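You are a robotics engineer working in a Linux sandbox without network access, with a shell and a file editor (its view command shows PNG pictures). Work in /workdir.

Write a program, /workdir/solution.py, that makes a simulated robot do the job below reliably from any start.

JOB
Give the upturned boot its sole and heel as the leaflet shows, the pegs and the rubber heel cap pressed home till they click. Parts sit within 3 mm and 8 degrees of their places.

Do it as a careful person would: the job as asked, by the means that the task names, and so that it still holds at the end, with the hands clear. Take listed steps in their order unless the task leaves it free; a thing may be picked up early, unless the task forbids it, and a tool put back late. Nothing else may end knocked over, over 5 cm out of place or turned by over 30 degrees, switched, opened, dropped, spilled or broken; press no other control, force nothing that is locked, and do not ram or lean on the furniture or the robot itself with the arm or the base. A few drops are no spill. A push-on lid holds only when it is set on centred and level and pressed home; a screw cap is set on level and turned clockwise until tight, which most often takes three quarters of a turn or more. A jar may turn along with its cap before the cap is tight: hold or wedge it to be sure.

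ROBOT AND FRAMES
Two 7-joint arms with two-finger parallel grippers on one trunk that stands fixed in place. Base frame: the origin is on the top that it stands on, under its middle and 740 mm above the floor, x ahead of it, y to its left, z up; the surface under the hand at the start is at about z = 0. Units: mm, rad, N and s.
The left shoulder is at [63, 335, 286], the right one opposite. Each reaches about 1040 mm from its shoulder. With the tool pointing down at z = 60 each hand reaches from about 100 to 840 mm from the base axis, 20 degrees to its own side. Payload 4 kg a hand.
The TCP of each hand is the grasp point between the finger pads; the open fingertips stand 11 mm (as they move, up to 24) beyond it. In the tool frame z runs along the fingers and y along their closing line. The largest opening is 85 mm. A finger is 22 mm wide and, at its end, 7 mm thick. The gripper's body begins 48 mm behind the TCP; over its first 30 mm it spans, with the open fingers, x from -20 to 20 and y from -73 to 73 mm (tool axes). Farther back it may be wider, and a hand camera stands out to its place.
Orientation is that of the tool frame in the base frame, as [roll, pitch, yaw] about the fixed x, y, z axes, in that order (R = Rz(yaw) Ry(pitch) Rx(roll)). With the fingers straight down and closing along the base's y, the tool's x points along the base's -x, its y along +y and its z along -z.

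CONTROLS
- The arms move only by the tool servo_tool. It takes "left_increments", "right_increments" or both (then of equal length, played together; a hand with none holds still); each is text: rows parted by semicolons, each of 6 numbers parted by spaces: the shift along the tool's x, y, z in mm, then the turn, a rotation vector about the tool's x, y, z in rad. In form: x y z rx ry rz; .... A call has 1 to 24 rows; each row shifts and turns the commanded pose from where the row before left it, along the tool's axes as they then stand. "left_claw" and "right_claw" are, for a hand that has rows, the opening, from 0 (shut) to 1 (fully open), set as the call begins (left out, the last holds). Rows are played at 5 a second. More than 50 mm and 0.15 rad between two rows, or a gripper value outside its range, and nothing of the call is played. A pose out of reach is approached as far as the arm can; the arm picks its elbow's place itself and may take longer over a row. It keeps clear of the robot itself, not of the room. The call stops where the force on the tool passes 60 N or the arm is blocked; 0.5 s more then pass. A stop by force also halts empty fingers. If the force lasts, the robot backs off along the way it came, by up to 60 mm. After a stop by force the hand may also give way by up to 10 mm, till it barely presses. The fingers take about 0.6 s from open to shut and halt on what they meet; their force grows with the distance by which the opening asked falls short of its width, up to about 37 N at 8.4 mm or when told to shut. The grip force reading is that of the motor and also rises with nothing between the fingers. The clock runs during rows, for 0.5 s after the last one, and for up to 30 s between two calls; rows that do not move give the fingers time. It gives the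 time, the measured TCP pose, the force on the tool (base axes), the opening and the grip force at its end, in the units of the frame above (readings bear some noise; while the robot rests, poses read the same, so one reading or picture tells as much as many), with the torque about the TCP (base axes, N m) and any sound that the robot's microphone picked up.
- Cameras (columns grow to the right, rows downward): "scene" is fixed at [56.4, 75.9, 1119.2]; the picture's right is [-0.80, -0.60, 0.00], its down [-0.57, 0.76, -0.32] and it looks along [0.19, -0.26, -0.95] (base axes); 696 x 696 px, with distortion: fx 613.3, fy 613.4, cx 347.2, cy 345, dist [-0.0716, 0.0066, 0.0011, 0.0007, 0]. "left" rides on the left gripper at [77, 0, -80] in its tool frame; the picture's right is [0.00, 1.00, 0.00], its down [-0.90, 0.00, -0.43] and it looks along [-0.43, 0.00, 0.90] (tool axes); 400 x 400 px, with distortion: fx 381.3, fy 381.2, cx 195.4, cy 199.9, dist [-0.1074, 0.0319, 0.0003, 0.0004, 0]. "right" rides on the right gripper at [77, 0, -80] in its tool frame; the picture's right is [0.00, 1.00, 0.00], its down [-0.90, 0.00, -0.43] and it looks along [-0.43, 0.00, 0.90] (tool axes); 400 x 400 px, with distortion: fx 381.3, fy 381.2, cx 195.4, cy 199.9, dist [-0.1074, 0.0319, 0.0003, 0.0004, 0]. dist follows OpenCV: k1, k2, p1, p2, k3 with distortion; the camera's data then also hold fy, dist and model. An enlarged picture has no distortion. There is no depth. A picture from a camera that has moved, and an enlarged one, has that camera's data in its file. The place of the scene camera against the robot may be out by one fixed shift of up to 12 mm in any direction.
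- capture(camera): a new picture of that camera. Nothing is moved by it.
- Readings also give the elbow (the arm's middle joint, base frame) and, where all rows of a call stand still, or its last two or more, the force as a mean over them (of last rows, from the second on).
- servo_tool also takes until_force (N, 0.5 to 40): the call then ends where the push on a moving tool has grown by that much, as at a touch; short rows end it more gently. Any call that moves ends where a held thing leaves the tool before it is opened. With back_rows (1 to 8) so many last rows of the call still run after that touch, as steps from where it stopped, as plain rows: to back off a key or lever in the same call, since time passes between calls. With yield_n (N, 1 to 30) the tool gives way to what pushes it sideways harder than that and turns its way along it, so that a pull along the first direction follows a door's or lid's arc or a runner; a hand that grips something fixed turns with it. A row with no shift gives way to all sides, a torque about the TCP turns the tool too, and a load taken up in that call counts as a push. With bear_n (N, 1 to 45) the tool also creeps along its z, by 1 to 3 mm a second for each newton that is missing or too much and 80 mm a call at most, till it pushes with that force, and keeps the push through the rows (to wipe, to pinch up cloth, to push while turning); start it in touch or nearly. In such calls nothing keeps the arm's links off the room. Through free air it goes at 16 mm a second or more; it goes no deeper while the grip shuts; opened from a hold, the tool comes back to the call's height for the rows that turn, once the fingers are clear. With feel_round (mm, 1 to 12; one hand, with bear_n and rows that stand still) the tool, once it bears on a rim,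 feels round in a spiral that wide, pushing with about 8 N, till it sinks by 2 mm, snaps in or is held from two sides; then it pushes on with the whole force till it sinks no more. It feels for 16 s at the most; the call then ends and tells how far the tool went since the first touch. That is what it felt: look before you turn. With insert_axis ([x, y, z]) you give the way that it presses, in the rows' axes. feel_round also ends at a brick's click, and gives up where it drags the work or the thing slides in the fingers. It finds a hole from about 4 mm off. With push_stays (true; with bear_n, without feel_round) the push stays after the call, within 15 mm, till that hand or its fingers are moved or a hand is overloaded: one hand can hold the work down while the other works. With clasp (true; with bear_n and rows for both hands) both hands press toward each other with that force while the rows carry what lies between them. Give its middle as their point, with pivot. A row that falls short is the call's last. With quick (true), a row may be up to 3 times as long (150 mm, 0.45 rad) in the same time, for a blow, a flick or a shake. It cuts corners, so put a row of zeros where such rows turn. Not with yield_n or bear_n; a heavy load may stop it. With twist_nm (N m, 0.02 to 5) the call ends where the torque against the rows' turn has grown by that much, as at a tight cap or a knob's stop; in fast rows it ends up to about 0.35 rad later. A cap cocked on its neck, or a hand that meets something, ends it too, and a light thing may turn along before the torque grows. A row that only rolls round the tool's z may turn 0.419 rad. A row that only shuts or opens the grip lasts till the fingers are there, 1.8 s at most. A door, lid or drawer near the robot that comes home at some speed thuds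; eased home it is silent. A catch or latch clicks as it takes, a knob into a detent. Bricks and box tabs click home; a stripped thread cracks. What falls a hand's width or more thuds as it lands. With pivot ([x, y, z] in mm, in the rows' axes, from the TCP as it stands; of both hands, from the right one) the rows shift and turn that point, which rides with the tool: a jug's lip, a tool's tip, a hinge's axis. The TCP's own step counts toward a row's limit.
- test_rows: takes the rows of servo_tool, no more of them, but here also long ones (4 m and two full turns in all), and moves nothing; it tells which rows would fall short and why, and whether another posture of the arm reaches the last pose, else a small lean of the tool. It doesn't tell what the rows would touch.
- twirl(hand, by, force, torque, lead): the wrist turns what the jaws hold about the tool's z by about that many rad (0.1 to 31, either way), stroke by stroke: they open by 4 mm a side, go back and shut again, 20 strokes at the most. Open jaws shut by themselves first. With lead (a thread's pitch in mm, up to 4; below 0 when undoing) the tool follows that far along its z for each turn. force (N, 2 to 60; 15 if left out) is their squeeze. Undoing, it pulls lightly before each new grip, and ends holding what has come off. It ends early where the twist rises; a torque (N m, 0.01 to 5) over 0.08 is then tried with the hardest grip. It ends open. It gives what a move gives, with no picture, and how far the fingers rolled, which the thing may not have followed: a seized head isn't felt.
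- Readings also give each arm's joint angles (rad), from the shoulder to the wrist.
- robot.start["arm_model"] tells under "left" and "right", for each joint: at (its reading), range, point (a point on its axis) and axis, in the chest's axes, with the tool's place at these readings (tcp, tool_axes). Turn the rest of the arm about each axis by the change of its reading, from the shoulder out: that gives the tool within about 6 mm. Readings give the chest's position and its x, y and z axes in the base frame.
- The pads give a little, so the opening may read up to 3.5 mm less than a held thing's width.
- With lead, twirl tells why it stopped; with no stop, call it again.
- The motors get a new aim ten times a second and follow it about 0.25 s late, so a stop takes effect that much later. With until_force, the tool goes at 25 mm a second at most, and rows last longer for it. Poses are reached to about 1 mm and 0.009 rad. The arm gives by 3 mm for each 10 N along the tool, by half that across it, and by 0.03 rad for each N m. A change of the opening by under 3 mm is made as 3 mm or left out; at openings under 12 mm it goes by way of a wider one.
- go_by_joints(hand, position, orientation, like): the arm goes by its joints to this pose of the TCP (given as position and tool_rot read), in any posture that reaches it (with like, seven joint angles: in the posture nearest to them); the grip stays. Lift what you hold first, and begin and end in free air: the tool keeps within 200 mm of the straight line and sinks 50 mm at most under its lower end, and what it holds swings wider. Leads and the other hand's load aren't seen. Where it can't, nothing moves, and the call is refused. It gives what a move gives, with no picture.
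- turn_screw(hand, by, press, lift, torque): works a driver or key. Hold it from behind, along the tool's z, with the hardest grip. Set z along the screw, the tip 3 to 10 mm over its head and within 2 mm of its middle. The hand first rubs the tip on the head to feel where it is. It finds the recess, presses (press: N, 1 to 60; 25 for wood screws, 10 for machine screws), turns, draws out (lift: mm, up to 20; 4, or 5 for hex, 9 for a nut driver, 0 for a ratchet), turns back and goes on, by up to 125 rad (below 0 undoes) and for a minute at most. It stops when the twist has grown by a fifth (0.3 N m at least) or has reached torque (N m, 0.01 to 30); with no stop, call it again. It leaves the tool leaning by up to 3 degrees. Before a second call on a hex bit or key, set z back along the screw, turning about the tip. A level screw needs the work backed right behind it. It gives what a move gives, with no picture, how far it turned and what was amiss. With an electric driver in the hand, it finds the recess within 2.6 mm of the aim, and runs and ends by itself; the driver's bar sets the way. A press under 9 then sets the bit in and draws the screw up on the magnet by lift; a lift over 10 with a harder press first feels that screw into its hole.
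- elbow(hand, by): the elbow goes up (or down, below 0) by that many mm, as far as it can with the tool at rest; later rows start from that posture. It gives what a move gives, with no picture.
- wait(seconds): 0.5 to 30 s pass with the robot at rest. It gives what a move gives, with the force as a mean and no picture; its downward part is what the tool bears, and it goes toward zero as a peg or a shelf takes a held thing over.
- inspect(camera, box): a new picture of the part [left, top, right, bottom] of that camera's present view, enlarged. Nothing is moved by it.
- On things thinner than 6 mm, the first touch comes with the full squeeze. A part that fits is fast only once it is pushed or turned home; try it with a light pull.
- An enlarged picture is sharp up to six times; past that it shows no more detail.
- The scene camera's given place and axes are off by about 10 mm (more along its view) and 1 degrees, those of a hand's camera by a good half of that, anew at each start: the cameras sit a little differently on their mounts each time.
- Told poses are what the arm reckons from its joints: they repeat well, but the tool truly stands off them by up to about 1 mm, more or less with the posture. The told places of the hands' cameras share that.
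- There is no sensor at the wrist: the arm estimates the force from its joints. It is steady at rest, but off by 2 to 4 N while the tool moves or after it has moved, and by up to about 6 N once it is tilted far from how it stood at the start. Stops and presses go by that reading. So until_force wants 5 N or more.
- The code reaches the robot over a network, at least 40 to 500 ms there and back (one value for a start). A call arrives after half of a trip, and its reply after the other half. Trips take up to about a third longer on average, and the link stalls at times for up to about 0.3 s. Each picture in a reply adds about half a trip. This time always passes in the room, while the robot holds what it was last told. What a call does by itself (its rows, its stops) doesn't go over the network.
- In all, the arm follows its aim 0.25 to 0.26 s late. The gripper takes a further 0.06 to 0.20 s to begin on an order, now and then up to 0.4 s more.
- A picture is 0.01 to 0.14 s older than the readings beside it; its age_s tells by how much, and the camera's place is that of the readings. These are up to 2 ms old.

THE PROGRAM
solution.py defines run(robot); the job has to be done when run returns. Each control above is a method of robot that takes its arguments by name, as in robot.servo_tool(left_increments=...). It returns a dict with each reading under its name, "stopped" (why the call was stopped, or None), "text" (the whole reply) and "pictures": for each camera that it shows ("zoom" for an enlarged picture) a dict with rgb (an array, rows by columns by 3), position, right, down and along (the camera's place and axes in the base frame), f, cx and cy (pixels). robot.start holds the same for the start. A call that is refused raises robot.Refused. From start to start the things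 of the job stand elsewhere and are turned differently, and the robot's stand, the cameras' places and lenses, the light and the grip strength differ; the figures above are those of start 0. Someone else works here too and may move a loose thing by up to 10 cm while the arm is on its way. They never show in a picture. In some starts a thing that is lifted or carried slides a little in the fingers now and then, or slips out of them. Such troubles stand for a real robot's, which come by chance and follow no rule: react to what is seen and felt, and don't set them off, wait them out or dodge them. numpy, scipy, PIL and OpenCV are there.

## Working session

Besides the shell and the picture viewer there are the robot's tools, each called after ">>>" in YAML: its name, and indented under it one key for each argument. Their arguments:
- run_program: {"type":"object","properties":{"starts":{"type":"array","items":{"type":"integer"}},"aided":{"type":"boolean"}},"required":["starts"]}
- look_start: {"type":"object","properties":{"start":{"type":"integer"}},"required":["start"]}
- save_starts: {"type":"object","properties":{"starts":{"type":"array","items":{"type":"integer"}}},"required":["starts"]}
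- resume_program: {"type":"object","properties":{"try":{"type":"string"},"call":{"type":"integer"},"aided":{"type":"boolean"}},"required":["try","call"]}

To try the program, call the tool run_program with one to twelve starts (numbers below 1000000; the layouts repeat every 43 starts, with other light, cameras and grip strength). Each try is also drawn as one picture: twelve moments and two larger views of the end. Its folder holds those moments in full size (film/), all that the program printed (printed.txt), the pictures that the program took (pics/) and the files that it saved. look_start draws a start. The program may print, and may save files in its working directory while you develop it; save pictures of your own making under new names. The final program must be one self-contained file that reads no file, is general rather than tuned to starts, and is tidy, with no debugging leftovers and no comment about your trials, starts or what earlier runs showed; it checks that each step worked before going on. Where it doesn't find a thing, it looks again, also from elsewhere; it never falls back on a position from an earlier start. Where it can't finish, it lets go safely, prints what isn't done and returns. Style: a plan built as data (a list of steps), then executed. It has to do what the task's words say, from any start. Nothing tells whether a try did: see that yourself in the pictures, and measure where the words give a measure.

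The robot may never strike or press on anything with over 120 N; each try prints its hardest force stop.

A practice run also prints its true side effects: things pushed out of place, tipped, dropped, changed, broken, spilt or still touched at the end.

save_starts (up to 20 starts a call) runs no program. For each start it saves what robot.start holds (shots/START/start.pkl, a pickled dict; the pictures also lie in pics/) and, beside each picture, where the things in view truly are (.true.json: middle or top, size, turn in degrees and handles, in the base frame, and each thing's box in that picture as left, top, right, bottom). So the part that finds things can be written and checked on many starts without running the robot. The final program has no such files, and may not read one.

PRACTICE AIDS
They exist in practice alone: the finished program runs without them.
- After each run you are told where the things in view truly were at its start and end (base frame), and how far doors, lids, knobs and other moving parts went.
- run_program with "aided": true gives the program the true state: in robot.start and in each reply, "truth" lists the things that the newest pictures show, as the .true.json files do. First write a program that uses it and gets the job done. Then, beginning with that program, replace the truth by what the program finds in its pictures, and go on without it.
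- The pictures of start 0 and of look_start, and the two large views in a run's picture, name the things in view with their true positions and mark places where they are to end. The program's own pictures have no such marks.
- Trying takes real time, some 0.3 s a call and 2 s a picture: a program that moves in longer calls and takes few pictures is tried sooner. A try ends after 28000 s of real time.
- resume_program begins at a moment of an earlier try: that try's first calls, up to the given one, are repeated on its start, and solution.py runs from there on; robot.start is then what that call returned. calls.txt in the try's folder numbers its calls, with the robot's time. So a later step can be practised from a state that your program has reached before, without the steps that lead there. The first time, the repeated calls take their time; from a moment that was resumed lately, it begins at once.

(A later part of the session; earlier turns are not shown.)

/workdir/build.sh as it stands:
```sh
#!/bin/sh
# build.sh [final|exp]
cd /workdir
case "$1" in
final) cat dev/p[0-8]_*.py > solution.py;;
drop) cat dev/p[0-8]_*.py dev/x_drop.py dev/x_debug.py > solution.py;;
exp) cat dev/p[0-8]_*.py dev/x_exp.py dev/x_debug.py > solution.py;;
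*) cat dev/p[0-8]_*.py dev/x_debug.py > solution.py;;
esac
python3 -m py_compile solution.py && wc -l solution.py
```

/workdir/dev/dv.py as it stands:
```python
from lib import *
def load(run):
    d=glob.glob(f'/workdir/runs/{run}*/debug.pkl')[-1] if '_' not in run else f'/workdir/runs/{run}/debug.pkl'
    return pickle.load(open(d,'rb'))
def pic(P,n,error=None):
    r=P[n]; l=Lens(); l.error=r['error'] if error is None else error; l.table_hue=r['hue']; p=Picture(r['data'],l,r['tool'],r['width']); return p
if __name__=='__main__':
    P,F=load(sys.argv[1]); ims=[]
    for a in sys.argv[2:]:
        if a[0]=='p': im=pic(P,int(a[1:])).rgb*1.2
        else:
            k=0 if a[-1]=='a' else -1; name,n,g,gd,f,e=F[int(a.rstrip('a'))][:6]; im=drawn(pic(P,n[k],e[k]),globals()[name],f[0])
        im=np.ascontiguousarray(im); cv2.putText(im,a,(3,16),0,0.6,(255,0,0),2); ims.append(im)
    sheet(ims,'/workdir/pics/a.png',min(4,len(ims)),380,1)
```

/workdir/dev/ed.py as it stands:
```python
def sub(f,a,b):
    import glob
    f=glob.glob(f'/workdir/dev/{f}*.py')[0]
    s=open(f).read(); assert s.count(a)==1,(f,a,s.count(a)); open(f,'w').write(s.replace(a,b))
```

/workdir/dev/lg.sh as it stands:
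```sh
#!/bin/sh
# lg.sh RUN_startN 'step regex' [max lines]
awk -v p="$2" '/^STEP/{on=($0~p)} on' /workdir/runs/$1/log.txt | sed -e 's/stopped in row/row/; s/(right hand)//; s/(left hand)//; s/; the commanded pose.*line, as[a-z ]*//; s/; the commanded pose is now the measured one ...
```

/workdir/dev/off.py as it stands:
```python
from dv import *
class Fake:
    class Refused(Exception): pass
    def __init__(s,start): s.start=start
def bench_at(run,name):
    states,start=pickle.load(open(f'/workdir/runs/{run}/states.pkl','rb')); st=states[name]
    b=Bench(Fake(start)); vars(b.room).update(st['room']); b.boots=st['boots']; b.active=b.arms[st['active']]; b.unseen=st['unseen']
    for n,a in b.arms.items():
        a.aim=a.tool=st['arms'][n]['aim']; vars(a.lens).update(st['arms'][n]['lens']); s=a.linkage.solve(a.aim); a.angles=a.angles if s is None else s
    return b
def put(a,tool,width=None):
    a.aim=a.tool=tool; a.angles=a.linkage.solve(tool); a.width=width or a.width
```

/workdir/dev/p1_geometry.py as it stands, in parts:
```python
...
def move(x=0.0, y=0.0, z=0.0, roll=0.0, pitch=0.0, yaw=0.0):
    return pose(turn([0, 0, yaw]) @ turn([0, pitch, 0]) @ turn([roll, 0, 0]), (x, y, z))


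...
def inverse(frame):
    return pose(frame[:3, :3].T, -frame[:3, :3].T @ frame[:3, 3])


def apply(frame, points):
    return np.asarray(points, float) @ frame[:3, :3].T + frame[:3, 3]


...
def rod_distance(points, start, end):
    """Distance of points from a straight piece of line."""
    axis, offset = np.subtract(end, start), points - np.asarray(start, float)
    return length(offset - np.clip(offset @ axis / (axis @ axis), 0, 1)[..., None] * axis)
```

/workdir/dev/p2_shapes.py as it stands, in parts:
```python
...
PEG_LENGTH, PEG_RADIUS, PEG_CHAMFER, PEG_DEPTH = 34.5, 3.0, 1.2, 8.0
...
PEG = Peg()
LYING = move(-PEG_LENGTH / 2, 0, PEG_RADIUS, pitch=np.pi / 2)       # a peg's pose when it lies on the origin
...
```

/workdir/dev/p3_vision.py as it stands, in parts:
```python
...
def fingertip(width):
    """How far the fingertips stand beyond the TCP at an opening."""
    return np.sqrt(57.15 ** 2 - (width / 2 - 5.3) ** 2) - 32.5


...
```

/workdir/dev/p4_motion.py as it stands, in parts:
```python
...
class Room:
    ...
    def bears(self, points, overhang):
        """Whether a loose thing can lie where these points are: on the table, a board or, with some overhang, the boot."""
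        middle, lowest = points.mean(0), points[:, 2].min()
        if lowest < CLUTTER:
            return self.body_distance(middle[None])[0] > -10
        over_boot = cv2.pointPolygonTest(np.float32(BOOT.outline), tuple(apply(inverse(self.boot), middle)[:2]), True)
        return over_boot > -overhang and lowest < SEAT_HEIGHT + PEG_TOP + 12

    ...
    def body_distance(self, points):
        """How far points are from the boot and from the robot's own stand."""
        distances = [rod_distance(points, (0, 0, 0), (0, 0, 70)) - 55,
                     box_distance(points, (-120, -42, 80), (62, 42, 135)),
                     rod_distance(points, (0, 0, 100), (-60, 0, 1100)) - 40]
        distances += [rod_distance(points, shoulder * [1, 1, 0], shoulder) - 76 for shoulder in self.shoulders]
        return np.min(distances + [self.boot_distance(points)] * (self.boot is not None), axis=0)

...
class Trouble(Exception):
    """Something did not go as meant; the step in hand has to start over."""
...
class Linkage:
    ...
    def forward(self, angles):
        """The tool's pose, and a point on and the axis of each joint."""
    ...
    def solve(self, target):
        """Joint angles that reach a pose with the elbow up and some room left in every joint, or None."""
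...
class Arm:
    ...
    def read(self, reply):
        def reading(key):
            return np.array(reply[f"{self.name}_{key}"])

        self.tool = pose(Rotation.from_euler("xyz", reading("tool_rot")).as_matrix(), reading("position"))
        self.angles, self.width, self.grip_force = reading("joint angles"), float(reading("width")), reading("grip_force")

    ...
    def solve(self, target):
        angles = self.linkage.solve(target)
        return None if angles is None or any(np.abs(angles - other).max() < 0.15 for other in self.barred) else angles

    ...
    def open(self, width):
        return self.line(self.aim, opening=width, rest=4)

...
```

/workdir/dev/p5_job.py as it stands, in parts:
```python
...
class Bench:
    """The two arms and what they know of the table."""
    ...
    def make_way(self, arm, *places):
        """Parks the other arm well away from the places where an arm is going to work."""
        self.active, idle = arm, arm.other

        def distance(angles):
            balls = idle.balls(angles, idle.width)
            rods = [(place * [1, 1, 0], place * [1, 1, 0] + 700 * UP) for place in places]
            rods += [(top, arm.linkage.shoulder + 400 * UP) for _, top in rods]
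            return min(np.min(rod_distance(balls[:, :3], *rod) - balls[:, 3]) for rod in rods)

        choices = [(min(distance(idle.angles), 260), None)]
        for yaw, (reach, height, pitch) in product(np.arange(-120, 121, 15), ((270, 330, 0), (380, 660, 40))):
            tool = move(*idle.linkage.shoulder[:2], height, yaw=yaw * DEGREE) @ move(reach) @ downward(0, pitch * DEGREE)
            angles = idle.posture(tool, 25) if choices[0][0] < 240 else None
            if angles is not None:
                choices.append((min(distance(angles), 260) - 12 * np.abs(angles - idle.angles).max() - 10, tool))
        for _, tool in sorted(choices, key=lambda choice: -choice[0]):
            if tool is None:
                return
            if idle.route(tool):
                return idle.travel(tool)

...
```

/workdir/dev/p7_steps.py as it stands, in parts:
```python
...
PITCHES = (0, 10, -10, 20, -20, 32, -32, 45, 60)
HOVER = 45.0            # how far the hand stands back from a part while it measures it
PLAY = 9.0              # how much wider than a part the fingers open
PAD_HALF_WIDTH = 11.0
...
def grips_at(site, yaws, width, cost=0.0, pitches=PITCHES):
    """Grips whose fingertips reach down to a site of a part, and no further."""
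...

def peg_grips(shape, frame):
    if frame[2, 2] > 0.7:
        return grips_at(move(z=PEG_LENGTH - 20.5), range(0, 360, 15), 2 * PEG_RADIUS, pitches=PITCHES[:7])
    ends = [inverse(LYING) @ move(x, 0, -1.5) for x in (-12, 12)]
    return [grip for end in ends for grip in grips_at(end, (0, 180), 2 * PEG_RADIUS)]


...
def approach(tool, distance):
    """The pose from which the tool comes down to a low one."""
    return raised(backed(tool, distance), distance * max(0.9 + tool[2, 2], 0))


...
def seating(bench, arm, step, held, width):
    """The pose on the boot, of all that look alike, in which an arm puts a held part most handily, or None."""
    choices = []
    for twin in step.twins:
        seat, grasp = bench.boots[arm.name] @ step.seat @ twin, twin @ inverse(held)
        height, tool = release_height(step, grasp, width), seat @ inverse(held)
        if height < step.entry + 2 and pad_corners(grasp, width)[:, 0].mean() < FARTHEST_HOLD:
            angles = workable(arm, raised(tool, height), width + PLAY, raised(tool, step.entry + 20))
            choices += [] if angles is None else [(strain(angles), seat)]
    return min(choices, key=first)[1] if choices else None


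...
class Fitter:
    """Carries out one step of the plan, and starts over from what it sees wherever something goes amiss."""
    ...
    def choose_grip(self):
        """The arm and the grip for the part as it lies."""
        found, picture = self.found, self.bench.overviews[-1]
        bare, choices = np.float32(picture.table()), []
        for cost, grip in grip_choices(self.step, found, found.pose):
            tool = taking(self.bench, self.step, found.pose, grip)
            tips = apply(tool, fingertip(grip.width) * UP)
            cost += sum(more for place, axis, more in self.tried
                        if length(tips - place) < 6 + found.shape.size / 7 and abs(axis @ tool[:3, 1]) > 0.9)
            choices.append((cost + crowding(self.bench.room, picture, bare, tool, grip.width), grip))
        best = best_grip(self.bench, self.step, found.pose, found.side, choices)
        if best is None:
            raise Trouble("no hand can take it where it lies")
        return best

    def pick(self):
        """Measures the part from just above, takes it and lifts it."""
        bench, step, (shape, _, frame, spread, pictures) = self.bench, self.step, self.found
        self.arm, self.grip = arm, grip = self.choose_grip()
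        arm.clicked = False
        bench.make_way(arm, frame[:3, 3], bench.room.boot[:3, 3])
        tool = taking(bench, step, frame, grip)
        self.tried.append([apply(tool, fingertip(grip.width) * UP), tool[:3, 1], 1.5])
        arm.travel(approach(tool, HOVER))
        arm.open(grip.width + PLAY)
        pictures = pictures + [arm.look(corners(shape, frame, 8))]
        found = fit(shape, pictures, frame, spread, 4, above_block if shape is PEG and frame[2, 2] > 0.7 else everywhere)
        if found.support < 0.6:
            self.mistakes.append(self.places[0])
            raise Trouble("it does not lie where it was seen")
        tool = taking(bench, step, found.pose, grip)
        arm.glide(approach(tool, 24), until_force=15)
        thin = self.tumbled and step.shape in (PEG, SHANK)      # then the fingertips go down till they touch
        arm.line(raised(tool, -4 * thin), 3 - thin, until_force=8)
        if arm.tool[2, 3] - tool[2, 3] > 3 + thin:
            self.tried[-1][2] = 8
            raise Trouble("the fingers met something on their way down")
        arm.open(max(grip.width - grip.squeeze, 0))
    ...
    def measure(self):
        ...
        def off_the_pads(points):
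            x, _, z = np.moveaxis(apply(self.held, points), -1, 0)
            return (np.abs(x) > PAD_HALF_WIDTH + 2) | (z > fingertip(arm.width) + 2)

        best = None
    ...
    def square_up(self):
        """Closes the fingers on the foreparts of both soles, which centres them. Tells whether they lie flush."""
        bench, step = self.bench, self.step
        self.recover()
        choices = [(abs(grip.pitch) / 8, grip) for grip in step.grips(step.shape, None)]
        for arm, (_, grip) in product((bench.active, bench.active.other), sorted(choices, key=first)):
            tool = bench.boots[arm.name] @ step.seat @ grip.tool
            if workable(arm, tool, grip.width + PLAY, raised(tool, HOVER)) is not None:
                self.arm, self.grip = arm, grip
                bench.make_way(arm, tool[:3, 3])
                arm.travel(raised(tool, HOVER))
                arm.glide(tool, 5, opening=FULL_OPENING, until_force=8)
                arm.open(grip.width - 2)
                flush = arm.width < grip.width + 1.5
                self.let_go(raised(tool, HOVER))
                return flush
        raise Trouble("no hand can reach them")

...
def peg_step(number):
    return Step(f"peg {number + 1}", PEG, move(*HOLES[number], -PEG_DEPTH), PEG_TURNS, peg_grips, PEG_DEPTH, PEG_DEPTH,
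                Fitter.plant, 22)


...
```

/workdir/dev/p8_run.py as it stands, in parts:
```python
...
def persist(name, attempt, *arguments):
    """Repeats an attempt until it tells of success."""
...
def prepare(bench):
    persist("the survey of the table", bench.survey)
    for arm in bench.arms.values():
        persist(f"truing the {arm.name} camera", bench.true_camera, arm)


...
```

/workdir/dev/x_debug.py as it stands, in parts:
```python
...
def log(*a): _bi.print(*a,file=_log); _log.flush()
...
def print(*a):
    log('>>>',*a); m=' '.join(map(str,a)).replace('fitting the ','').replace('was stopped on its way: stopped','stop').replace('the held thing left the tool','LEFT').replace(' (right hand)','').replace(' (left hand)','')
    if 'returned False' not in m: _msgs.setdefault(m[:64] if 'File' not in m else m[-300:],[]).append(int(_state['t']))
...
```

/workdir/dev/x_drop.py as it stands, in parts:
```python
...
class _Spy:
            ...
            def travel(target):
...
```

View /workdir/pics/a.png

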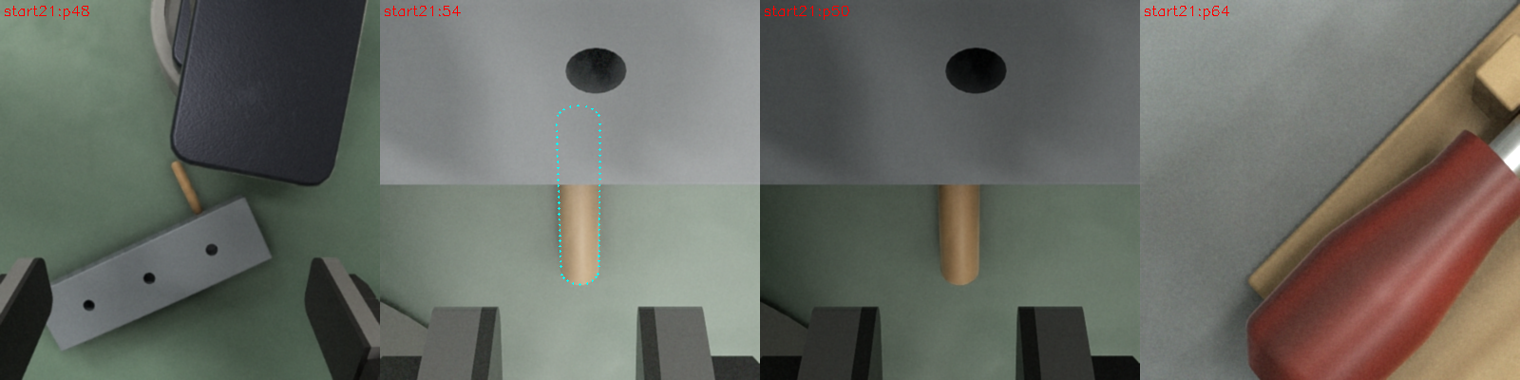

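```bash
cd /workdir/dev; cat > /tmp/e1.py <<'E'
from ed import *
sub('p7','''def peg_grips(shape, frame):
    if frame[2, 2] > 0.7:
        return grips_at(move(z=PEG_LENGTH - 20.5), range(0, 360, 15), 2 * PEG_RADIUS, pitches=PITCHES[:7])
    ends = [inverse(LYING) @ move(x, 0, -1.5) for x in (-12, 12)]
    return [grip for end in ends for grip in grips_at(end, (0, 180), 2 * PEG_RADIUS)]
''','''def peg_grips(_, frame):
    """A lying peg is best taken by one end. One that has rolled against something is fetched out as it can be had."""
    def lying(x, y, yaws, width, cost, pitches):
        return grips_at(inverse(LYING) @ move(x, y, -1.5), yaws, width, cost, pitches)

    if frame[2, 2] > 0.7:
        return grips_at(move(z=PEG_LENGTH - 20.5), range(0, 360, 15), 2 * PEG_RADIUS, pitches=PITCHES[:7])
    grips = [grip for x in (-12, 12, 0) for grip in lying(x, 0, (0, 180), 2 * PEG_RADIUS, 0, PITCHES[:8])]
    grips += [grip for y in (-9.5, 9.5) for grip in lying(0, y, (90, -90), PEG_LENGTH, 0, [0])]
    return grips + lying(0, 0, (90, -90), PEG_LENGTH, 0, PITCHES[1:8])
''')
sub('p7','''        if height < step.entry + 2 and pad_corners''','''        if height <= (0 if step.shape is PEG else step.entry + 2) and pad_corners''')
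sub('p7','PEG_TURNS, peg_grips, PEG_DEPTH, PEG_DEPTH,\n                Fitter.plant, 22)','PEG_TURNS, peg_grips, PEG_DEPTH,\n                PEG_DEPTH + 2, Fitter.plant, 22)')
sub('p7','''            x, _, z = np.moveaxis(apply(self.held, points), -1, 0)
            return (np.abs(x) > PAD_HALF_WIDTH + 2) | (z > fingertip(arm.width) + 2)
''','''            x, y, z = np.moveaxis(apply(self.held, points), -1, 0)
            return (np.abs(x) > PAD_HALF_WIDTH + 2) | (np.abs(y) < arm.width / 2 - 4) | (z > fingertip(arm.width) + 2)
''')
sub('p7','''        if best is None:
            raise Trouble("no hand can take it where it lies")
''','''        if best is None:
            self.bench.left.barred, self.bench.right.barred = [], []
            raise Trouble("no hand can take it where it lies")
''')
sub('p7','''        arm.travel(approach(tool, HOVER))
        arm.open(grip.width + PLAY)
''','''        try:
            arm.travel(approach(tool, HOVER))
        except Trouble:
            arm.barred.append(arm.linkage.solve(approach(tool, HOVER)))
            raise
        arm.open(grip.width + PLAY)
''')
sub('p7','''        if found.support < 0.6:
            self.mistakes''','''        if found.support < 0.5:
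            self.mistakes''')
sub('p7','''product((bench.active, bench.active.other), sorted(choices, key=first)):''','''product(arms, sorted(choices, key=first)):''')
sub('p7','''        choices = [(abs(grip.pitch) / 8, grip) for grip in step.grips(step.shape, None)]
''','''        arms = sorted(bench.arms.values(), key=lambda arm: arm is not bench.active)
        choices = [(abs(grip.pitch) / 8, grip) for grip in step.grips(step.shape, None)]
''')
sub('p4','''            return self.body_distance(middle[None])[0] > -10
''','''            table = cv2.convexHull(np.float32(self.table))
            return self.body_distance(middle[None])[0] > -10 and cv2.pointPolygonTest(table, tuple(middle[:2]), True) > -25
''')
sub('p5','((270, 330, 0), (380, 660, 40))','((270, 330, 0), (400, 400, 10), (380, 660, 40))')
sub('p8','''    for arm in bench.arms.values():
        persist(f"truing the {arm.name} camera", bench.true_camera, arm)
''','''    for arm in (bench.left, bench.right):
        try:
            persist(f"truing the {arm.name} camera", bench.true_camera, arm)
        except Trouble:
            del bench.arms[arm.name]
            bench.active = arm.other
    if not bench.arms:
        raise Trouble("neither camera could be trued on the boot")
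''')
E
PYTHONPATH=. python3 /tmp/e1.py; cd ..; ./build.sh drop; grep -n "def fit" -A52 dev/p3*.py | sed -n 1,75p
```

```text
1985 solution.py
186:def fit(shape, pictures, guess, guess_doubt, reach=4.0, keep=everywhere):
187-    """The pose near a guess that lays a shape's edges on those in some pictures. keep picks the points that can show.
188-
189-    The last picture counts as exact. The others may be shifted against it by what an arm errs, and the shape may show
190-    a little fatter or thinner than it is. The support is that of the picture which agrees least.
191-    """
192-    about, frame, earlier = move(*shape.middle), guess, pictures[:-1]
193-    slack = [0.12] + [0.4 if picture.lens is pictures[-1].lens else 1.5 for picture in earlier for _ in range(3)]
194-    prior = block_diag(np.linalg.inv(guess_doubt), np.diag(1 / np.square(slack)))
195-    step = np.zeros(len(prior))
196-    for round_ in range(9):
197-        span = max(reach * 0.68 ** round_, max(slack) + 0.4)
198-        traces = [picture.trace(shape, frame, span, keep) for picture in pictures]
199-        if min(map(len, traces)) < 6:
200-            return Fit(guess, guess_doubt, 0.0, np.inf)
201-        edges, source = np.vstack(traces), np.repeat(np.arange(len(traces)), [len(trace) for trace in traces])
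202-        points, across, (found, foot, distinct, pixel) = edges[:, :3], edges[:, 3:6], edges[:, 6:].T
203-        slopes = np.column_stack([across, np.cross(points - shape.middle, across), np.ones(len(edges))]
204-                                 + [across * (source == index)[:, None] for index in range(len(earlier))])
205-        noise = 0.08 + 0.25 * pixel
206-        trust = np.minimum(1, 30 / np.bincount(source)[source]) * distinct / noise ** 2
207-        drift = np.r_[gap(guess @ about, frame @ about), np.zeros(len(slack))]
208-        step[:6] = 0
209-        for scale in span * np.array([0.8, 0.5, 0.3, 0.3]):
210-            miss = found - slopes @ step
211-            miss -= np.clip(miss, 0, foot) if round_ < 2 else foot * (miss > foot / 2)
212-            weights = trust / (1 + (miss / np.maximum(scale, 1.5 * noise)) ** 2) ** 2
213-            firmness = slopes.T @ (weights[:, None] * slopes) + prior
214-            step += np.linalg.solve(firmness, slopes.T @ (weights * miss) - prior @ (drift + step))
215-        frame = frame @ about @ nudge(step[:6]) @ inverse(about)
216-    agrees = (np.abs(miss) < 3 * noise) & (distinct > 0.5)
217-    return Fit(frame, np.linalg.inv(firmness)[:6, :6], np.min(np.bincount(source, agrees) / np.bincount(source)),
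218-               np.minimum(np.abs(miss), 0.4)[source == len(earlier)].mean())
219-
220-
221-def relief(picture, frame, half_length, half_width):
222-    """How uneven the brightness is across a strip round the origin of a frame."""
223-    across = np.linspace(-1, 1, 60)
224-    strip = [[(x, y * half_width, 0) for x in np.linspace(-half_length, half_length, 30)] for y in across]
225-    profile = picture.sample(picture.shades, apply(frame, strip))[0][..., 2].mean(1)
226-    return np.std(profile - np.polyval(np.polyfit(across, profile, 2), across))
227-
228-
229-def open_hole(picture, frame):
230-    """Whether a picture shows an empty peg hole at the origin of a frame."""
231-    circle = np.array([(np.cos(angle), np.sin(angle), 0) for angle in np.arange(12) * np.pi / 6])
232-    inside, around = np.median(picture.sample(picture.shades, apply(frame, [1.2 * circle, 7 * circle]))[0][..., 2], axis=1)
233-    return inside < around - 0.8
234-
235-
236-def spot(shape, picture, height, near=None, radius=0.0, count=3):
237-    """The best places for a level shape whose top is at a height, by colour: anywhere in the picture, or near a point."""
238-    cell = max(0.8, shape.size / 100)
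```

>>> run_program:
  starts: [33,38,39,40,42,21]
  aided: true

```text
start 33: the program ran to its end; ended at 774 s after 320 calls; force stops 0; side effects: none; picture: runs/067_start33/film.png
truly, at the start (base frame, mm): leather midsole middle [195.0, 142.0, 9.0], turned -131.0 degrees; rubber outsole middle [-137.0, 183.0, 18.0], turned 46.0 degrees; brown heel lift middle [494.0, -118.0, 19.0], turned -51.0 degrees; cream heel lift middle [387.0, 14.0, 19.0], turned -51.0 degrees; red heel lift middle [441.0, -53.0, 19.0], turned -51.0 degrees; steel shank middle [310.0, -50.0, 19.0], turned -51.0 degrees; cork filler middle [364.0, -116.0, 19.0], turned -51.0 degrees; rubber heel cap middle [416.0, -182.0, 21.0], turned -51.0 degrees; heel board middle [399.0, -87.0, 9.0], turned -51.0 degrees; leaflet middle [263.0, 358.0, 133.0], turned -44.0 degrees
truly, at the end (base frame, mm): leather midsole middle [187.0, 144.0, 9.0], turned -133.0 degrees; rubber outsole middle [-137.0, 183.0, 18.0], turned 46.0 degrees; brown heel lift middle [494.0, -118.0, 19.0], turned -51.0 degrees; cream heel lift middle [387.0, 14.0, 19.0], turned -51.0 degrees; red heel lift middle [441.0, -53.0, 19.0], turned -51.0 degrees; steel shank middle [310.0, -50.0, 19.0], turned -51.0 degrees; cork filler middle [364.0, -116.0, 19.0], turned -51.0 degrees; beech peg middle [234.0, 140.0, 3.0], turned 115.0 degrees; rubber heel cap middle [416.0, -182.0, 21.0], turned -51.0 degrees; leaflet middle [263.0, 358.0, 133.0], turned -44.0 degrees; peg block middle [167.0, -126.0, 8.0], turned -42.0 degrees; heel board middle [399.0, -87.0, 9.0], turned -51.0 degrees; sole board middle [-123.0, 192.0, 14.0], turned -28.0 degrees; wedge middle [578.0, -653.0, 20.0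], turned -45.0 degrees
FAILED: ['peg 2', 'peg 3']
peg 1: drop @175 | peg 2: drop @252 | peg 2: the fingers did not close on it @378x2 | peg 2: the fingers met something on their way down @398x4 | peg 3: the fingers met something on their way down @559x7

start 38: the program ran to its end; ended at 508 s after 272 calls; force stops 0; side effects: none; picture: runs/067_start38/film.png
truly, at the start (base frame, mm): leather midsole middle [384.0, 384.0, 17.0], turned 29.0 degrees; rubber outsole middle [168.0, 82.0, 6.0], turned 154.0 degrees; brown heel lift middle [483.0, -279.0, 19.0], turned -86.0 degrees; cream heel lift middle [472.0, -110.0, 19.0], turned -86.0 degrees; red heel lift middle [478.0, -195.0, 19.0], turned -86.0 degrees; steel shank middle [373.0, -117.0, 19.0], turned -86.0 degrees; cork filler middle [378.0, -202.0, 19.0], turned -86.0 degrees; beech peg middle [174.0, -107.0, 21.0], turned -69.0 degrees; beech peg middle [188.0, -144.0, 21.0], turned -69.0 degrees; beech peg middle [203.0, -182.0, 21.0], turned -69.0 degrees; rubber heel cap middle [383.0, -287.0, 21.0], turned -86.0 degrees; leaflet middle [647.0, 69.0, 133.0], turned -89.0 degrees; peg block middle [188.0, -144.0, 8.0], turned -69.0 degrees; heel board middle [423.0, -199.0, 9.0], turned -86.0 degrees
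truly, at the end (base frame, mm): leather midsole middle [384.0, 384.0, 17.0], turned 29.0 degrees; rubber outsole middle [168.0, 82.0, 6.0], turned 154.0 degrees; brown heel lift middle [483.0, -279.0, 19.0], turned -86.0 degrees; cream heel lift middle [472.0, -110.0, 19.0], turned -86.0 degrees; red heel lift middle [478.0, -195.0, 19.0], turned -86.0 degrees; steel shank middle [373.0, -117.0, 19.0], turned -86.0 degrees; cork filler middle [378.0, -202.0, 19.0], turned -86.0 degrees; beech peg middle [304.0, 104.0, 152.0], turned -44.0 degrees; beech peg middle [317.0, 127.0, 152.0], turned 90.0 degrees; beech peg middle [329.0, 104.0, 152.0], turned -56.0 degrees; rubber heel cap middle [383.0, -287.0, 21.0], turned -86.0 degrees; sole board middle [292.0, 299.0, 14.0], turned -73.0 degrees; leaflet middle [647.0, 69.0, 133.0], turned -89.0 degrees; peg block middle [188.0, -145.0, 8.0], turned -69.0 degrees; heel board middle [423.0, -199.0, 9.0], turned -86.0 degrees
FAILED: []
peg 1: drop @150 | refused @184x3 | peg 2: drop @244 | peg 2: probe [-0.7  1.2] @293 | peg 3: drop @330 | peg 3: it slid in the fingers and did not click @429 | peg 3: set_down @430

start 39: the program ran to its end; ended at 461 s after 236 calls; force stops 0; side effects: none; picture: runs/067_start39/film.png
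truly, at the start (base frame, mm): leather midsole middle [429.0, 346.0, 12.0], turned 7.0 degrees; rubber outsole middle [293.0, 496.0, 17.0], turned 96.0 degrees; brown heel lift middle [453.0, -211.0, 19.0], turned -88.0 degrees; cream heel lift middle [448.0, -41.0, 19.0], turned -88.0 degrees; red heel lift middle [450.0, -127.0, 19.0], turned -88.0 degrees; steel shank middle [348.0, -46.0, 19.0], turned -88.0 degrees; cork filler middle [351.0, -131.0, 19.0], turned -88.0 degrees; beech peg middle [244.0, -14.0, 21.0], turned -83.0 degrees; beech peg middle [249.0, -54.0, 21.0], turned -83.0 degrees; beech peg middle [254.0, -94.0, 21.0], turned -83.0 degrees; rubber heel cap middle [353.0, -215.0, 21.0], turned -88.0 degrees; heel board middle [396.0, -129.0, 9.0], turned -88.0 degrees; leaflet middle [646.0, 160.0, 133.0], turned -90.0 degrees
truly, at the end (base frame, mm): leather midsole middle [429.0, 346.0, 12.0], turned 7.0 degrees; rubber outsole middle [293.0, 496.0, 17.0], turned 96.0 degrees; brown heel lift middle [453.0, -211.0, 19.0], turned -88.0 degrees; cream heel lift middle [448.0, -41.0, 19.0], turned -88.0 degrees; red heel lift middle [450.0, -127.0, 19.0], turned -88.0 degrees; steel shank middle [348.0, -46.0, 19.0], turned -88.0 degrees; cork filler middle [351.0, -131.0, 19.0], turned -88.0 degrees; beech peg middle [317.0, 226.0, 152.0], turned -59.0 degrees; beech peg middle [305.0, 204.0, 152.0], turned -46.0 degrees; beech peg middle [329.0, 204.0, 152.0], turned -25.0 degrees; rubber heel cap middle [353.0, -215.0, 21.0], turned -88.0 degrees; sole board middle [386.0, 432.0, 14.0], turned -80.0 degrees; leaflet middle [646.0, 160.0, 133.0], turned -90.0 degrees; peg block middle [247.0, -53.0, 8.0], turned -83.0 degrees; heel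 board middle [396.0, -129.0, 9.0], turned -88.0 degrees
FAILED: []
peg 1: drop @147 | peg 2: drop @230 | refused @270 | peg 3: drop @361 | peg 3: set_down @399

start 40: the program ran to its end; ended at 848 s after 322 calls; force stops 0; side effects: none; picture: runs/067_start40/film.png
truly, at the start (base frame, mm): leather midsole middle [363.0, 403.0, 25.0], turned -85.0 degrees; rubber outsole middle [196.0, 436.0, 13.0], turned 12.0 degrees; brown heel lift middle [484.0, -172.0, 19.0], turned -89.0 degrees; cream heel lift middle [481.0, -2.0, 19.0], turned -89.0 degrees; red heel lift middle [483.0, -87.0, 19.0], turned -89.0 degrees; steel shank middle [381.0, -5.0, 19.0], turned -89.0 degrees; cork filler middle [383.0, -90.0, 19.0], turned -89.0 degrees; beech peg middle [219.0, 13.0, 21.0], turned -101.0 degrees; beech peg middle [211.0, -27.0, 21.0], turned -101.0 degrees; beech peg middle [203.0, -66.0, 21.0], turned -101.0 degrees; rubber heel cap middle [384.0, -175.0, 21.0], turned -89.0 degrees; heel board middle [428.0, -89.0, 9.0], turned -89.0 degrees; peg block middle [211.0, -27.0, 8.0], turned -101.0 degrees; leaflet middle [591.0, 287.0, 133.0], turned -78.0 degrees
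truly, at the end (base frame, mm): leather midsole middle [363.0, 403.0, 25.0], turned -85.0 degrees; rubber outsole middle [196.0, 436.0, 13.0], turned 12.0 degrees; brown heel lift middle [484.0, -172.0, 19.0], turned -89.0 degrees; cream heel lift middle [481.0, -2.0, 19.0], turned -89.0 degrees; red heel lift middle [483.0, -87.0, 19.0], turned -89.0 degrees; steel shank middle [381.0, -5.0, 19.0], turned -89.0 degrees; cork filler middle [383.0, -90.0, 19.0], turned -89.0 degrees; beech peg middle [317.0, 226.0, 152.0], turned 102.0 degrees; beech peg middle [305.0, 204.0, 152.0], turned -77.0 degrees; beech peg middle [329.0, 204.0, 152.0], turned -138.0 degrees; rubber heel cap middle [384.0, -175.0, 21.0], turned -89.0 degrees; sole board middle [308.0, 399.0, 14.0], turned -85.0 degrees; leaflet middle [595.0, 289.0, 133.0], turned -79.0 degrees; peg block middle [211.0, -25.0, 8.0], turned -101.0 degrees; heel board middle [428.0, -89.0, 9.0], turned -89.0 degrees
FAILED: []
peg 1: drop @158 | peg 2: drop @240 | peg 2: probe [1.4 0. ] @309 | peg 3: it was not found @662 | peg 3: the fingers met something on their way down @738 | peg 3: set_down @780 | refused @819

start 42: the program ran to its end; ended at 548 s after 274 calls; force stops 0; side effects: none; picture: runs/067_start42/film.png
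truly, at the start (base frame, mm): leather midsole middle [327.0, 120.0, 12.0], turned 5.0 degrees; rubber outsole middle [228.0, 279.0, 12.0], turned -6.0 degrees; brown heel lift middle [478.0, -323.0, 19.0], turned -92.0 degrees; cream heel lift middle [485.0, -154.0, 19.0], turned -92.0 degrees; red heel lift middle [481.0, -239.0, 19.0], turned -92.0 degrees; steel shank middle [385.0, -151.0, 19.0], turned -92.0 degrees; cork filler middle [382.0, -236.0, 19.0], turned -92.0 degrees; beech peg middle [185.0, -236.0, 21.0], turned -79.0 degrees; rubber heel cap middle [378.0, -320.0, 21.0], turned -92.0 degrees; leaflet middle [646.0, 6.0, 133.0], turned -88.0 degrees; heel board middle [427.0, -238.0, 9.0], turned -92.0 degrees
truly, at the end (base frame, mm): leather midsole middle [327.0, 120.0, 12.0], turned 5.0 degrees; rubber outsole middle [228.0, 279.0, 12.0], turned -6.0 degrees; brown heel lift middle [478.0, -323.0, 19.0], turned -92.0 degrees; cream heel lift middle [485.0, -154.0, 19.0], turned -92.0 degrees; red heel lift middle [481.0, -239.0, 19.0], turned -92.0 degrees; steel shank middle [385.0, -151.0, 19.0], turned -92.0 degrees; cork filler middle [382.0, -236.0, 19.0], turned -92.0 degrees; beech peg middle [305.0, 54.0, 152.0], turned -147.0 degrees; beech peg middle [317.0, 76.0, 152.0], turned -138.0 degrees; beech peg middle [329.0, 54.0, 152.0], turned -20.0 degrees; rubber heel cap middle [378.0, -320.0, 21.0], turned -92.0 degrees; sole board middle [347.0, 280.0, 14.0], turned -74.0 degrees; leaflet middle [646.0, 6.0, 133.0], turned -88.0 degrees; peg block middle [178.0, -197.0, 8.0], turned -79.0 degrees; heel board middle [427.0, -238.0, 9.0], turned -92.0 degrees
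FAILED: []
peg 1: drop @157 | peg 1: the left hand stop in row 6: LEFT; the commanded pose is  @201 | peg 1: set_down @230 | refused @264x2 | peg 2: drop @324 | peg 3: drop @402 | peg 3: set_down @465 | peg 3: the left hand stop in row 3: the arm was blocked (upper a @533

start 21: the program ran to its end; ended at 1536 s after 560 calls; force stops 0; side effects: none; picture: runs/067_start21/film.png
truly, at the start (base frame, mm): leather midsole middle [301.0, 523.0, 18.0], turned 101.0 degrees; rubber outsole middle [230.0, 310.0, 6.0], turned 169.0 degrees; brown heel lift middle [460.0, -173.0, 19.0], turned -94.0 degrees; cream heel lift middle [471.0, -4.0, 19.0], turned -94.0 degrees; red heel lift middle [465.0, -89.0, 19.0], turned -94.0 degrees; steel shank middle [372.0, 1.0, 19.0], turned -94.0 degrees; cork filler middle [366.0, -83.0, 19.0], turned -94.0 degrees; rubber heel cap middle [360.0, -168.0, 21.0], turned -94.0 degrees; leaflet middle [632.0, 176.0, 133.0], turned -91.0 degrees; heel board middle [411.0, -86.0, 9.0], turned -94.0 degrees
truly, at the end (base frame, mm): leather midsole middle [301.0, 523.0, 18.0], turned 101.0 degrees; rubber outsole middle [230.0, 310.0, 6.0], turned 169.0 degrees; brown heel lift middle [460.0, -173.0, 19.0], turned -94.0 degrees; cream heel lift middle [471.0, -4.0, 19.0], turned -94.0 degrees; red heel lift middle [465.0, -89.0, 19.0], turned -94.0 degrees; steel shank middle [372.0, 1.0, 19.0], turned -94.0 degrees; cork filler middle [366.0, -83.0, 19.0], turned -94.0 degrees; beech peg middle [317.0, 226.0, 152.0], turned 153.0 degrees; beech peg middle [329.0, 204.0, 152.0], turned 48.0 degrees; beech peg middle [305.0, 204.0, 152.0], turned 5.0 degrees; rubber heel cap middle [360.0,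 -168.0, 21.0], turned -94.0 degrees; sole board middle [337.0, 434.0, 14.0], turned -105.0 degrees; leaflet middle [632.0, 176.0, 133.0], turned -91.0 degrees; heel board middle [411.0, -86.0, 9.0], turned -94.0 degrees; peg block middle [144.0, -28.0, 8.0], turned -54.0 degrees
FAILED: []
peg 1: drop @158 | peg 1: it slid in the fingers and did not click @224 | peg 1: set_down @226 | peg 2: drop @315 | refused @363x6 | peg 3: it was not found @704x2 | peg 3: drop @1333 | peg 3: set_down @1395x2
```

```bash
cd /workdir; grep -h -B3 -A1 "arm was blocked" runs/067_start42/log.txt | cut -c1-420; dev/lg.sh 067_start33 'peg [23]' 900 170 | grep -E "grip|TRUTH|>>>|u8|FORCED" | sed 's/TRUTH.*| found/T found/' | cut -c1-130| head -34
```

```text
  l line t529 #259 [327.6  87.7 186.6] err [0.54 0.22 0.03 0.3  0.06 0.03] w5.5/41 F[-1. -2. -0.]   
  l line t530 #260 [327.5  89.1 187.5] err [ 0.18  0.45 -0.03 -0.12  0.12 -0.18] w5.5/41 F[-1. -2. -0.]   
  l line t531 #261 [329.8  90.7 189.4] err [ 0.46 -0.16  0.01  0.   -0.12  0.01] w5.5/41 F[-2. -2. -1.]   
  l line t533 #262 [334.4  93.  191.9] err [ 0.7   0.64  9.09 -3.25 -4.77 -7.41] w5.5/41 F[-2. -4. -0.]  stopped in row 3 (left hand): the arm was blocked (upper arm on something outside); the commanded pose is now the measured one the left upper arm leant on something, up to 60 N hardest press of base, trunk or arm so far: 58 N stops so far: 1
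  l travel t533 #262 [334.4  93.  191.9] err [ 0.7   0.64  9.09 -3.25 -4.77 -7.41] w5.5/41 F[-2. -4. -0.]  stopped in row 3 (left hand): the arm was blocked (upper arm on something outside); the commanded pose is now the measured one the left upper arm leant on something, up to 60 N hardest press of base, trunk or arm so far: 58 N stops so far: 1
>>> peg 3: the left hand was stopped on its way: stopped in row 3 (left hand): the arm was blocked (upper arm on something outside); the commanded pose is now the measured one
   fit69 PEG p[78] (309.45 76.55 161.54 | -7.35 5.19 -138.70) sup 1.00 moved [-0.79  0.09 -0.34  0.11  0.64 -0.01]
 T found [ 196. -154. 21.] side 1
 grip left (-0.00 -0.00 38.60 | 180.00 0.00 150.00) pitch 0 cost 0.0 side 1 cpu 0.9
 l line t242 #94 [ 196.4 -153.5 42.2] err [ 0.37 0.14 0.19 0.29 -0.13 0.14] w15.2/0 F[0. 2. 2.] u8 head pan, tilt: [0.206, 1.201]
 FORCED DROP at (169.80 -111.80 216.80 | 167.19 -11.52 -78.61)
>>> peg 2: drop
 T found [234. 139. 3.] side 1
 grip right (-21.64 0.00 29.19 | 180.00 -80.00 -0.00) pitch -10 cost 0.0 side 1 cpu 1.2
 r line t374 #144 [245.1 143. 22. ] err [-0.63 -0.7 -7.58 0.04 -0.33 0.01] w15.2/0 F[ 1. -0. 1.] u8 row 14 : FORCE, tilt: [0.206, 
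>>> peg 2: the fingers did not close on it
 T found [235. 136. 2.] side 1
 grip right (-21.64 0.00 5.31 | 0.00 -80.00 180.00) pitch 10 cost 0.0 side 1 cpu 0.7
 r line t398 #159 [222.8 130.6 22.4] err [ 0.42 0.26 -15.36 -0.04 0.01 0.01] w15.2/0 F[ 0. -1. 2.] u8 row 10 : FORCE, tilt: [0.206
>>> peg 2: the fingers met something on their way down
 T found [235. 136. 2.] side 1
 grip right (-18.89 -9.50 17.25 | 90.00 0.00 90.00) pitch 0 cost 0.0 side 1 cpu 0.8
 r line t421 #171 [239.1 126.5 19.4] err [ 0.18 0.78 -15. 0.34 0.1 -0.08] w43.2/0 F[-1. -0. 0.] u8 row 11 : FORCE, tilt: [0.206, 1
>>> peg 2: the fingers met something on their way down
 T found [236. 136. 2.] side 1
 grip right (-21.64 0.00 29.19 | 180.00 -80.00 -0.00) pitch -10 cost 0.0 side 1 cpu 0.7
 r line t451 #186 [245.6 140.5 22. ] err [-0.85 -0.2 -7.57 -0.08 -0.18 -0.04] w15.2/0 F[-1. 0. 1.] u8 row 14 : FORCE, tilt: [0.206
>>> peg 2: the fingers did not close on it
 T found [234. 141. 3.] side 1
 grip right (-18.89 9.50 17.25 | 90.00 0.00 90.00) pitch 0 cost 0.0 side 1 cpu 0.7
 r line t478 #201 [228.8 149.2 19.5] err [ -0.05 0.51 -14.95 0.02 0.04 -0.08] w44.5/0 F[-0. 0. 0.] u8 row 11 : FORCE, tilt: [0.206
>>> peg 2: the fingers met something on their way down
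 T found [233. 141. 2.] side 1
 grip right (-22.38 0.00 29.10 | 0.00 -70.00 180.00) pitch 20 cost 0.0 side 1 cpu 0.1
 r line t505 #216 [242.9 145.2 22.9] err [ 1.77 -0.9 -8.73 0.58 -0.11 0. ] w15.6/0 F[-0. 1. 2.] u8 row 14 : FORCE, tilt: [0.206, 1
>>> peg 2: the fingers met something on their way down
 T found [234. 141. 2.] side 1
 grip left (-18.89 -9.50 17.25 | -90.00 0.00 -90.00) pitch 0 cost 0.0 side 1 cpu 1.2
 l line t560 #241 [236.3 131.9 23.7] err [ 0.7 -0.1 -11.03 -0.07 -0.01 -0.29] w43.9/0 F[-1. 2. 2.] u8 row 7 : FORCE, tilt: [0.206,
>>> peg 3: the fingers met something on their way down
 T found [235. 141. 3.] side 1
```

```bash
cd /workdir; for s in 21 40; do echo == $s;  dev/lg.sh 067_start$s 'peg 3' 2000 170 | grep -E "fit.* PEG |TRUTH|>>>" | sed 's/TRUTH.*| found/T found/; s/moved.*//; s/|.*)/)/' | cut -c1-100| grep -vE "sup 0\.[0-5]" | head -24; done;  grep -h "FORCED" runs/067_start21/log.txt runs/067_start40/log.txt
```

```text
== 21
 fit56 PEG p[59] (111.13 75.05 -0.34 ) sup 0.60 
 fit62 PEG p[61] (414.78 -629.65 0.26 ) sup 0.79 
 fit66 PEG p[62] (414.02 -633.35 18.73 ) sup 0.83 
 fit67 PEG p[62] (414.52 -650.57 24.95 ) sup 0.67 
>>> refused
>>> peg 3: it was not found
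 fit78 PEG p[97] (414.34 -632.33 20.70 ) sup 0.64 
 fit79 PEG p[97] (414.69 -648.44 32.02 ) sup 0.70 
 fit83 PEG p[97] (414.32 -609.38 1.64 ) sup 0.69 
 fit84 PEG p[98] (414.06 -633.53 14.40 ) sup 0.66 
 fit85 PEG p[98] (414.51 -655.87 31.22 ) sup 0.69 
 fit88 PEG p[98] (414.11 -621.07 5.28 ) sup 0.60 
 fit89 PEG p[100] (411.44 -633.18 16.78 ) sup 0.79 
 fit90 PEG p[100] (410.91 -651.68 20.88 ) sup 0.69 
>>> refused
>>> peg 3: it was not found
>>> refused
>>> refused
 fit96 PEG p[133] (114.13 75.90 -4.04 ) sup 0.91 
 fit97 PEG p[134] (113.88 76.48 0.52 ) sup 1.00 
 T found [111. 94. 2.] side 1
 fit98 PEG p[134, 135] (112.00 77.82 0.37 ) sup 0.86 
 fit99 PEG p[136] (112.25 78.25 47.12 ) sup 0.92 
>>> peg 3: drop
== 40
 fit64 PEG p[51] (231.85 13.09 4.33 ) sup 0.66 
 fit70 PEG p[53] (366.34 -71.70 7.66 ) sup 0.61 
 fit76 PEG p[77] (413.86 -608.67 -1.53 ) sup 0.63 
>>> peg 3: it was not found
 fit79 PEG p[81] (230.05 11.51 12.72 ) sup 0.99 
 fit80 PEG p[82] (230.23 11.87 15.66 ) sup 1.00 
 T found [219. 25. 16.] side 1
 fit81 PEG p[82, 83] (230.58 13.63 14.51 ) sup 0.90 
>>> peg 3: the fingers met something on their way down
 fit82 PEG p[85] (226.97 13.38 -24.54 ) sup 0.87 
 fit83 PEG p[86] (231.22 12.65 13.92 ) sup 1.00 
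 T found [220. 26. 14.] side 1
 fit84 PEG p[86, 87] (231.50 12.73 19.21 ) sup 0.99 
 fit85 PEG p[88] (231.60 12.89 63.34 ) sup 1.00 
>>> peg 3: set_down
>>> peg 3: attempt returned False
 fit86 PEG p[90] (162.21 29.51 -3.18 ) sup 0.97 
 fit87 PEG p[91] (162.38 29.46 -2.73 ) sup 1.00 
 T found [152. 40. 2.] side 1
 fit88 PEG p[91, 92] (162.94 26.96 2.38 ) sup 0.93 
 fit89 PEG p[93] (162.88 27.12 47.85 ) sup 1.00 
>>> refused
 fit90 PEG p[94] (318.91 225.73 196.32 ) sup 0.94 
  FORCED DROP at (124.20 8.50 138.60 | 174.29 29.91 81.19)
  FORCED DROP at (143.70 -29.00 192.80 | -169.48 11.63 -84.51)
  FORCED DROP at (117.60 85.90 188.60 | 178.48 11.92 -81.99)
  FORCED DROP at (220.10 14.40 136.10 | 165.93 5.27 63.71)
  FORCED DROP at (275.10 12.80 211.70 | -163.01 3.32 -57.98)
```

```bash
cd /workdir; cat > dev/ref.py <<'E'
from off import *
import re
np.set_printoptions(precision=2,suppress=True,linewidth=200)
n=0
for f in sorted(glob.glob('/workdir/runs/0[56]*/log.txt')):
    T=open(f).read().replace('\n       ',' ')
    ms=list(re.finditer(r"REFUSED the (\w+) arm refused a move: (.*?) \((.*?)\) \[(.*?)\] \{'position': array\(\[(.*?)\]\), 'orientation': array\(\[(.*?)\]\), 'like': array\(\[(.*?)\]\)",T))
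    if not ms: continue
    try: start=pickle.load(open(f.replace('log.txt','states.pkl'),'rb'))[1]; b=Bench(Fake(start))
    except Exception: continue
    for m in ms:
        a=b.arms[m[1]]; q0=np.array(m[4].split(),float); q1=np.array(m[7].split(','),float)
        way=np.array([a.linkage.forward(q)[0][:3,3] for q in np.linspace(q0,q1,30)])
        n+=1
        if n%2: print(f.split('/')[-2][:3]+f.split('start')[1][:2],m[1][0],m[2][:14],q0,q1-q0,'dev %d sink %d'%(rod_distance(way,way[0],way[-1]+1e-3).max(),min(way[[0,-1],2])-way[:,2].min()))
print(n,a.linkage.low,a.linkage.high)
E
cd dev; python3 ref.py | tail -42
```

```text
05912 r it found no wa [1.33 0.79 0.05 1.09 0.2  1.44 0.76] [-0.45 -0.45 -0.09  0.64 -0.46 -0.63 -3.09] dev 4 sink 0
05921 l it found no wa [ 1.28  0.15  0.03  2.11 -0.01  0.88 -1.46] [-1.55  0.87 -0.1  -0.42 -0.58  1.03  4.31] dev 46 sink 28
06031 l it found no wa [ 1.2   0.23  0.65  2.1   0.09  1.61 -2.85] [-0.27  0.47 -0.94  0.21 -0.2  -0.72  5.7 ] dev 37 sink 0
06031 l it found no wa [ 1.33  0.7   0.16  1.    0.65  1.15 -1.3 ] [-0.86  0.56 -0.83  0.19 -0.17 -1.44 -1.55] dev 91 sink 24
06032 r it found no wa [-0.97  0.66 -0.07  1.94 -0.48  1.47  2.81] [ 0.92  0.22  0.15 -0.31  0.95 -0.09 -2.38] dev 69 sink 0
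06034 l it found no wa [ 1.79 -0.23 -0.06  2.35  1.13  1.52  1.3 ] [ 0.66 -0.01  0.09  0.1  -0.33  0.4  -0.44] dev 11 sink 5
06034 l it found no wa [ 1.12 -0.4  -1.01  2.3   0.74  1.63  1.92] [ 1.42  0.94  1.   -0.04 -0.22  0.24 -1.76] dev 45 sink 13
06034 l it found no wa [ 2.07  0.09 -0.09  1.96 -0.02  1.44 -0.07] [ 0.08  0.06  0.09  0.09  0.   -0.14  0.02] dev 0 sink 0
06034 l it found no wa [ 2.01  0.25  0.72  2.18 -2.04  0.26 -1.11] [-0.82  0.51 -1.03  0.14  1.91 -1.05 -1.74] dev 123 sink 7
06034 r it found no wa [-0.41  0.67 -0.26  1.81 -0.28  1.5   2.83] [ 1.37  0.05  0.35  0.53  0.88 -0.59 -2.71] dev 42 sink 0
06035 l it found no wa [ 0.52  1.24 -0.93  1.06  0.48  0.3   2.8 ] [ 0.04  0.05  0.51 -0.13 -1.88  0.22 -3.83] dev 45 sink 29
06638 l it found no wa [ 1.35  0.45  0.01  1.14 -0.01  1.55  1.13] [-1.67  0.52  0.1   1.29 -1.16  0.01 -3.98] dev 84 sink 32
06638 r it found no wa [ 2.29  0.48 -0.02  1.41  0.26  1.49  0.78] [-0.09 -0.05  0.04 -0.22 -0.04  0.23  0.6 ] dev 3 sink 0
06639 r it found no wa [ 0.43  0.75 -0.09  1.39 -0.21  1.65  2.75] [ 0.3   0.36 -0.05 -0.85 -0.36  0.22 -3.9 ] dev 28 sink 0
06640 l it found no wa [2.29 0.89 0.36 0.81 0.07 1.47 1.6 ] [-0.11 -0.02 -0.29 -0.09  0.23  0.1  -0.07] dev 1 sink 0
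06642 l it found no wa [ 1.26  0.7  -0.01  0.69  0.    1.75 -0.79] [-1.23  0.23 -0.08  0.97 -0.92  0.12  3.44] dev 64 sink 38
06721 l it found no wa [ 1.7  -0.44 -0.04  2.03 -0.02  1.55 -0.48] [-1.27 -0.3  -0.06  0.02  0.27  0.41 -0.95] dev 62 sink 0
06721 r it found no wa [-1.28 -0.48 -0.02  2.19  0.31  1.38  2.67] [ 1.46 -0.01  0.2  -0.2  -0.38  0.58  0.02] dev 54 sink 0
06721 l it found no wa [ 0.53 -0.07  0.08  2.33 -0.67  1.09  2.49] [-1.28  1.07 -0.35 -0.34 -0.07  0.64  0.36] dev 28 sink 13
06738 l it found no wa [-0.49  0.88 -0.08  2.18 -1.16  1.48  2.86] [ 0.1   0.18  0.17  0.17  0.04  0.07 -5.71] dev 3 sink 0
06739 l it found no wa [ 1.33  0.43 -0.    1.42 -0.    1.29 -1.13] [-1.59  0.62 -0.06  0.18 -0.62  0.67  3.94] dev 61 sink 38
06742 l it found no wa [ 1.47  0.43  0.01  1.72 -0.03  0.81  0.11] [-1.5   0.43 -0.2   0.02 -0.96  1.15  2.49] dev 103 sink 37
44 [-3.05 -2.2  -3.05  0.03 -3.05 -2.04 -3.05] [3.05 2.2  3.05 2.53 3.05 2.04 3.05]
```

```bash
cd /workdir; sed -n '250,263p' runs/067_start42/calls.txt | cut -c1-260; grep -A1 "REFUSED" runs/067_start42/log.txt | tail -3 | cut -c1-400; ls runs/067_start42/film
```

```text
250 517.8 s servo_tool
251 519.0 s servo_tool
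252 520.2 s servo_tool
253 521.4 s servo_tool
254 522.7 s servo_tool
255 523.9 s servo_tool
256 525.1 s servo_tool
257 526.4 s servo_tool
258 527.6 s servo_tool
259 528.8 s servo_tool
260 530.0 s servo_tool
261 531.3 s servo_tool
262 533.3 s servo_tool
263 534.9 s wait
--
  REFUSED the left arm refused a move: it found no way there; nothing moved (429.10 15.90 350.30 | -179.91 2.52 58.38) [ 0.69  0.41  0.02  1.19 -0.05  1.53 -1.69] {'position': array([334.39,  92.96, 191.93]), 'orientation': array([ 0.05, -1.56,  0.73]), 'like': array([-0.03,  1.1 , -0.1 ,  1.65, -0.82,  1.79,  2.8 ])}
  l line t515 #248 [422.   25.9 321.2] err [ 0.13 -0.37  0.46 -0.08 -0.14  0.01] w5.5/41 F[-2.  0.  1.]   
00_0s.png
01_34s.png
02_55s.png
03_86s.png
04_121s.png
05_159s.png
06_193s.png
07_244s.png
08_308s.png
09_385s.png
10_456s.png
11_548s.png
```

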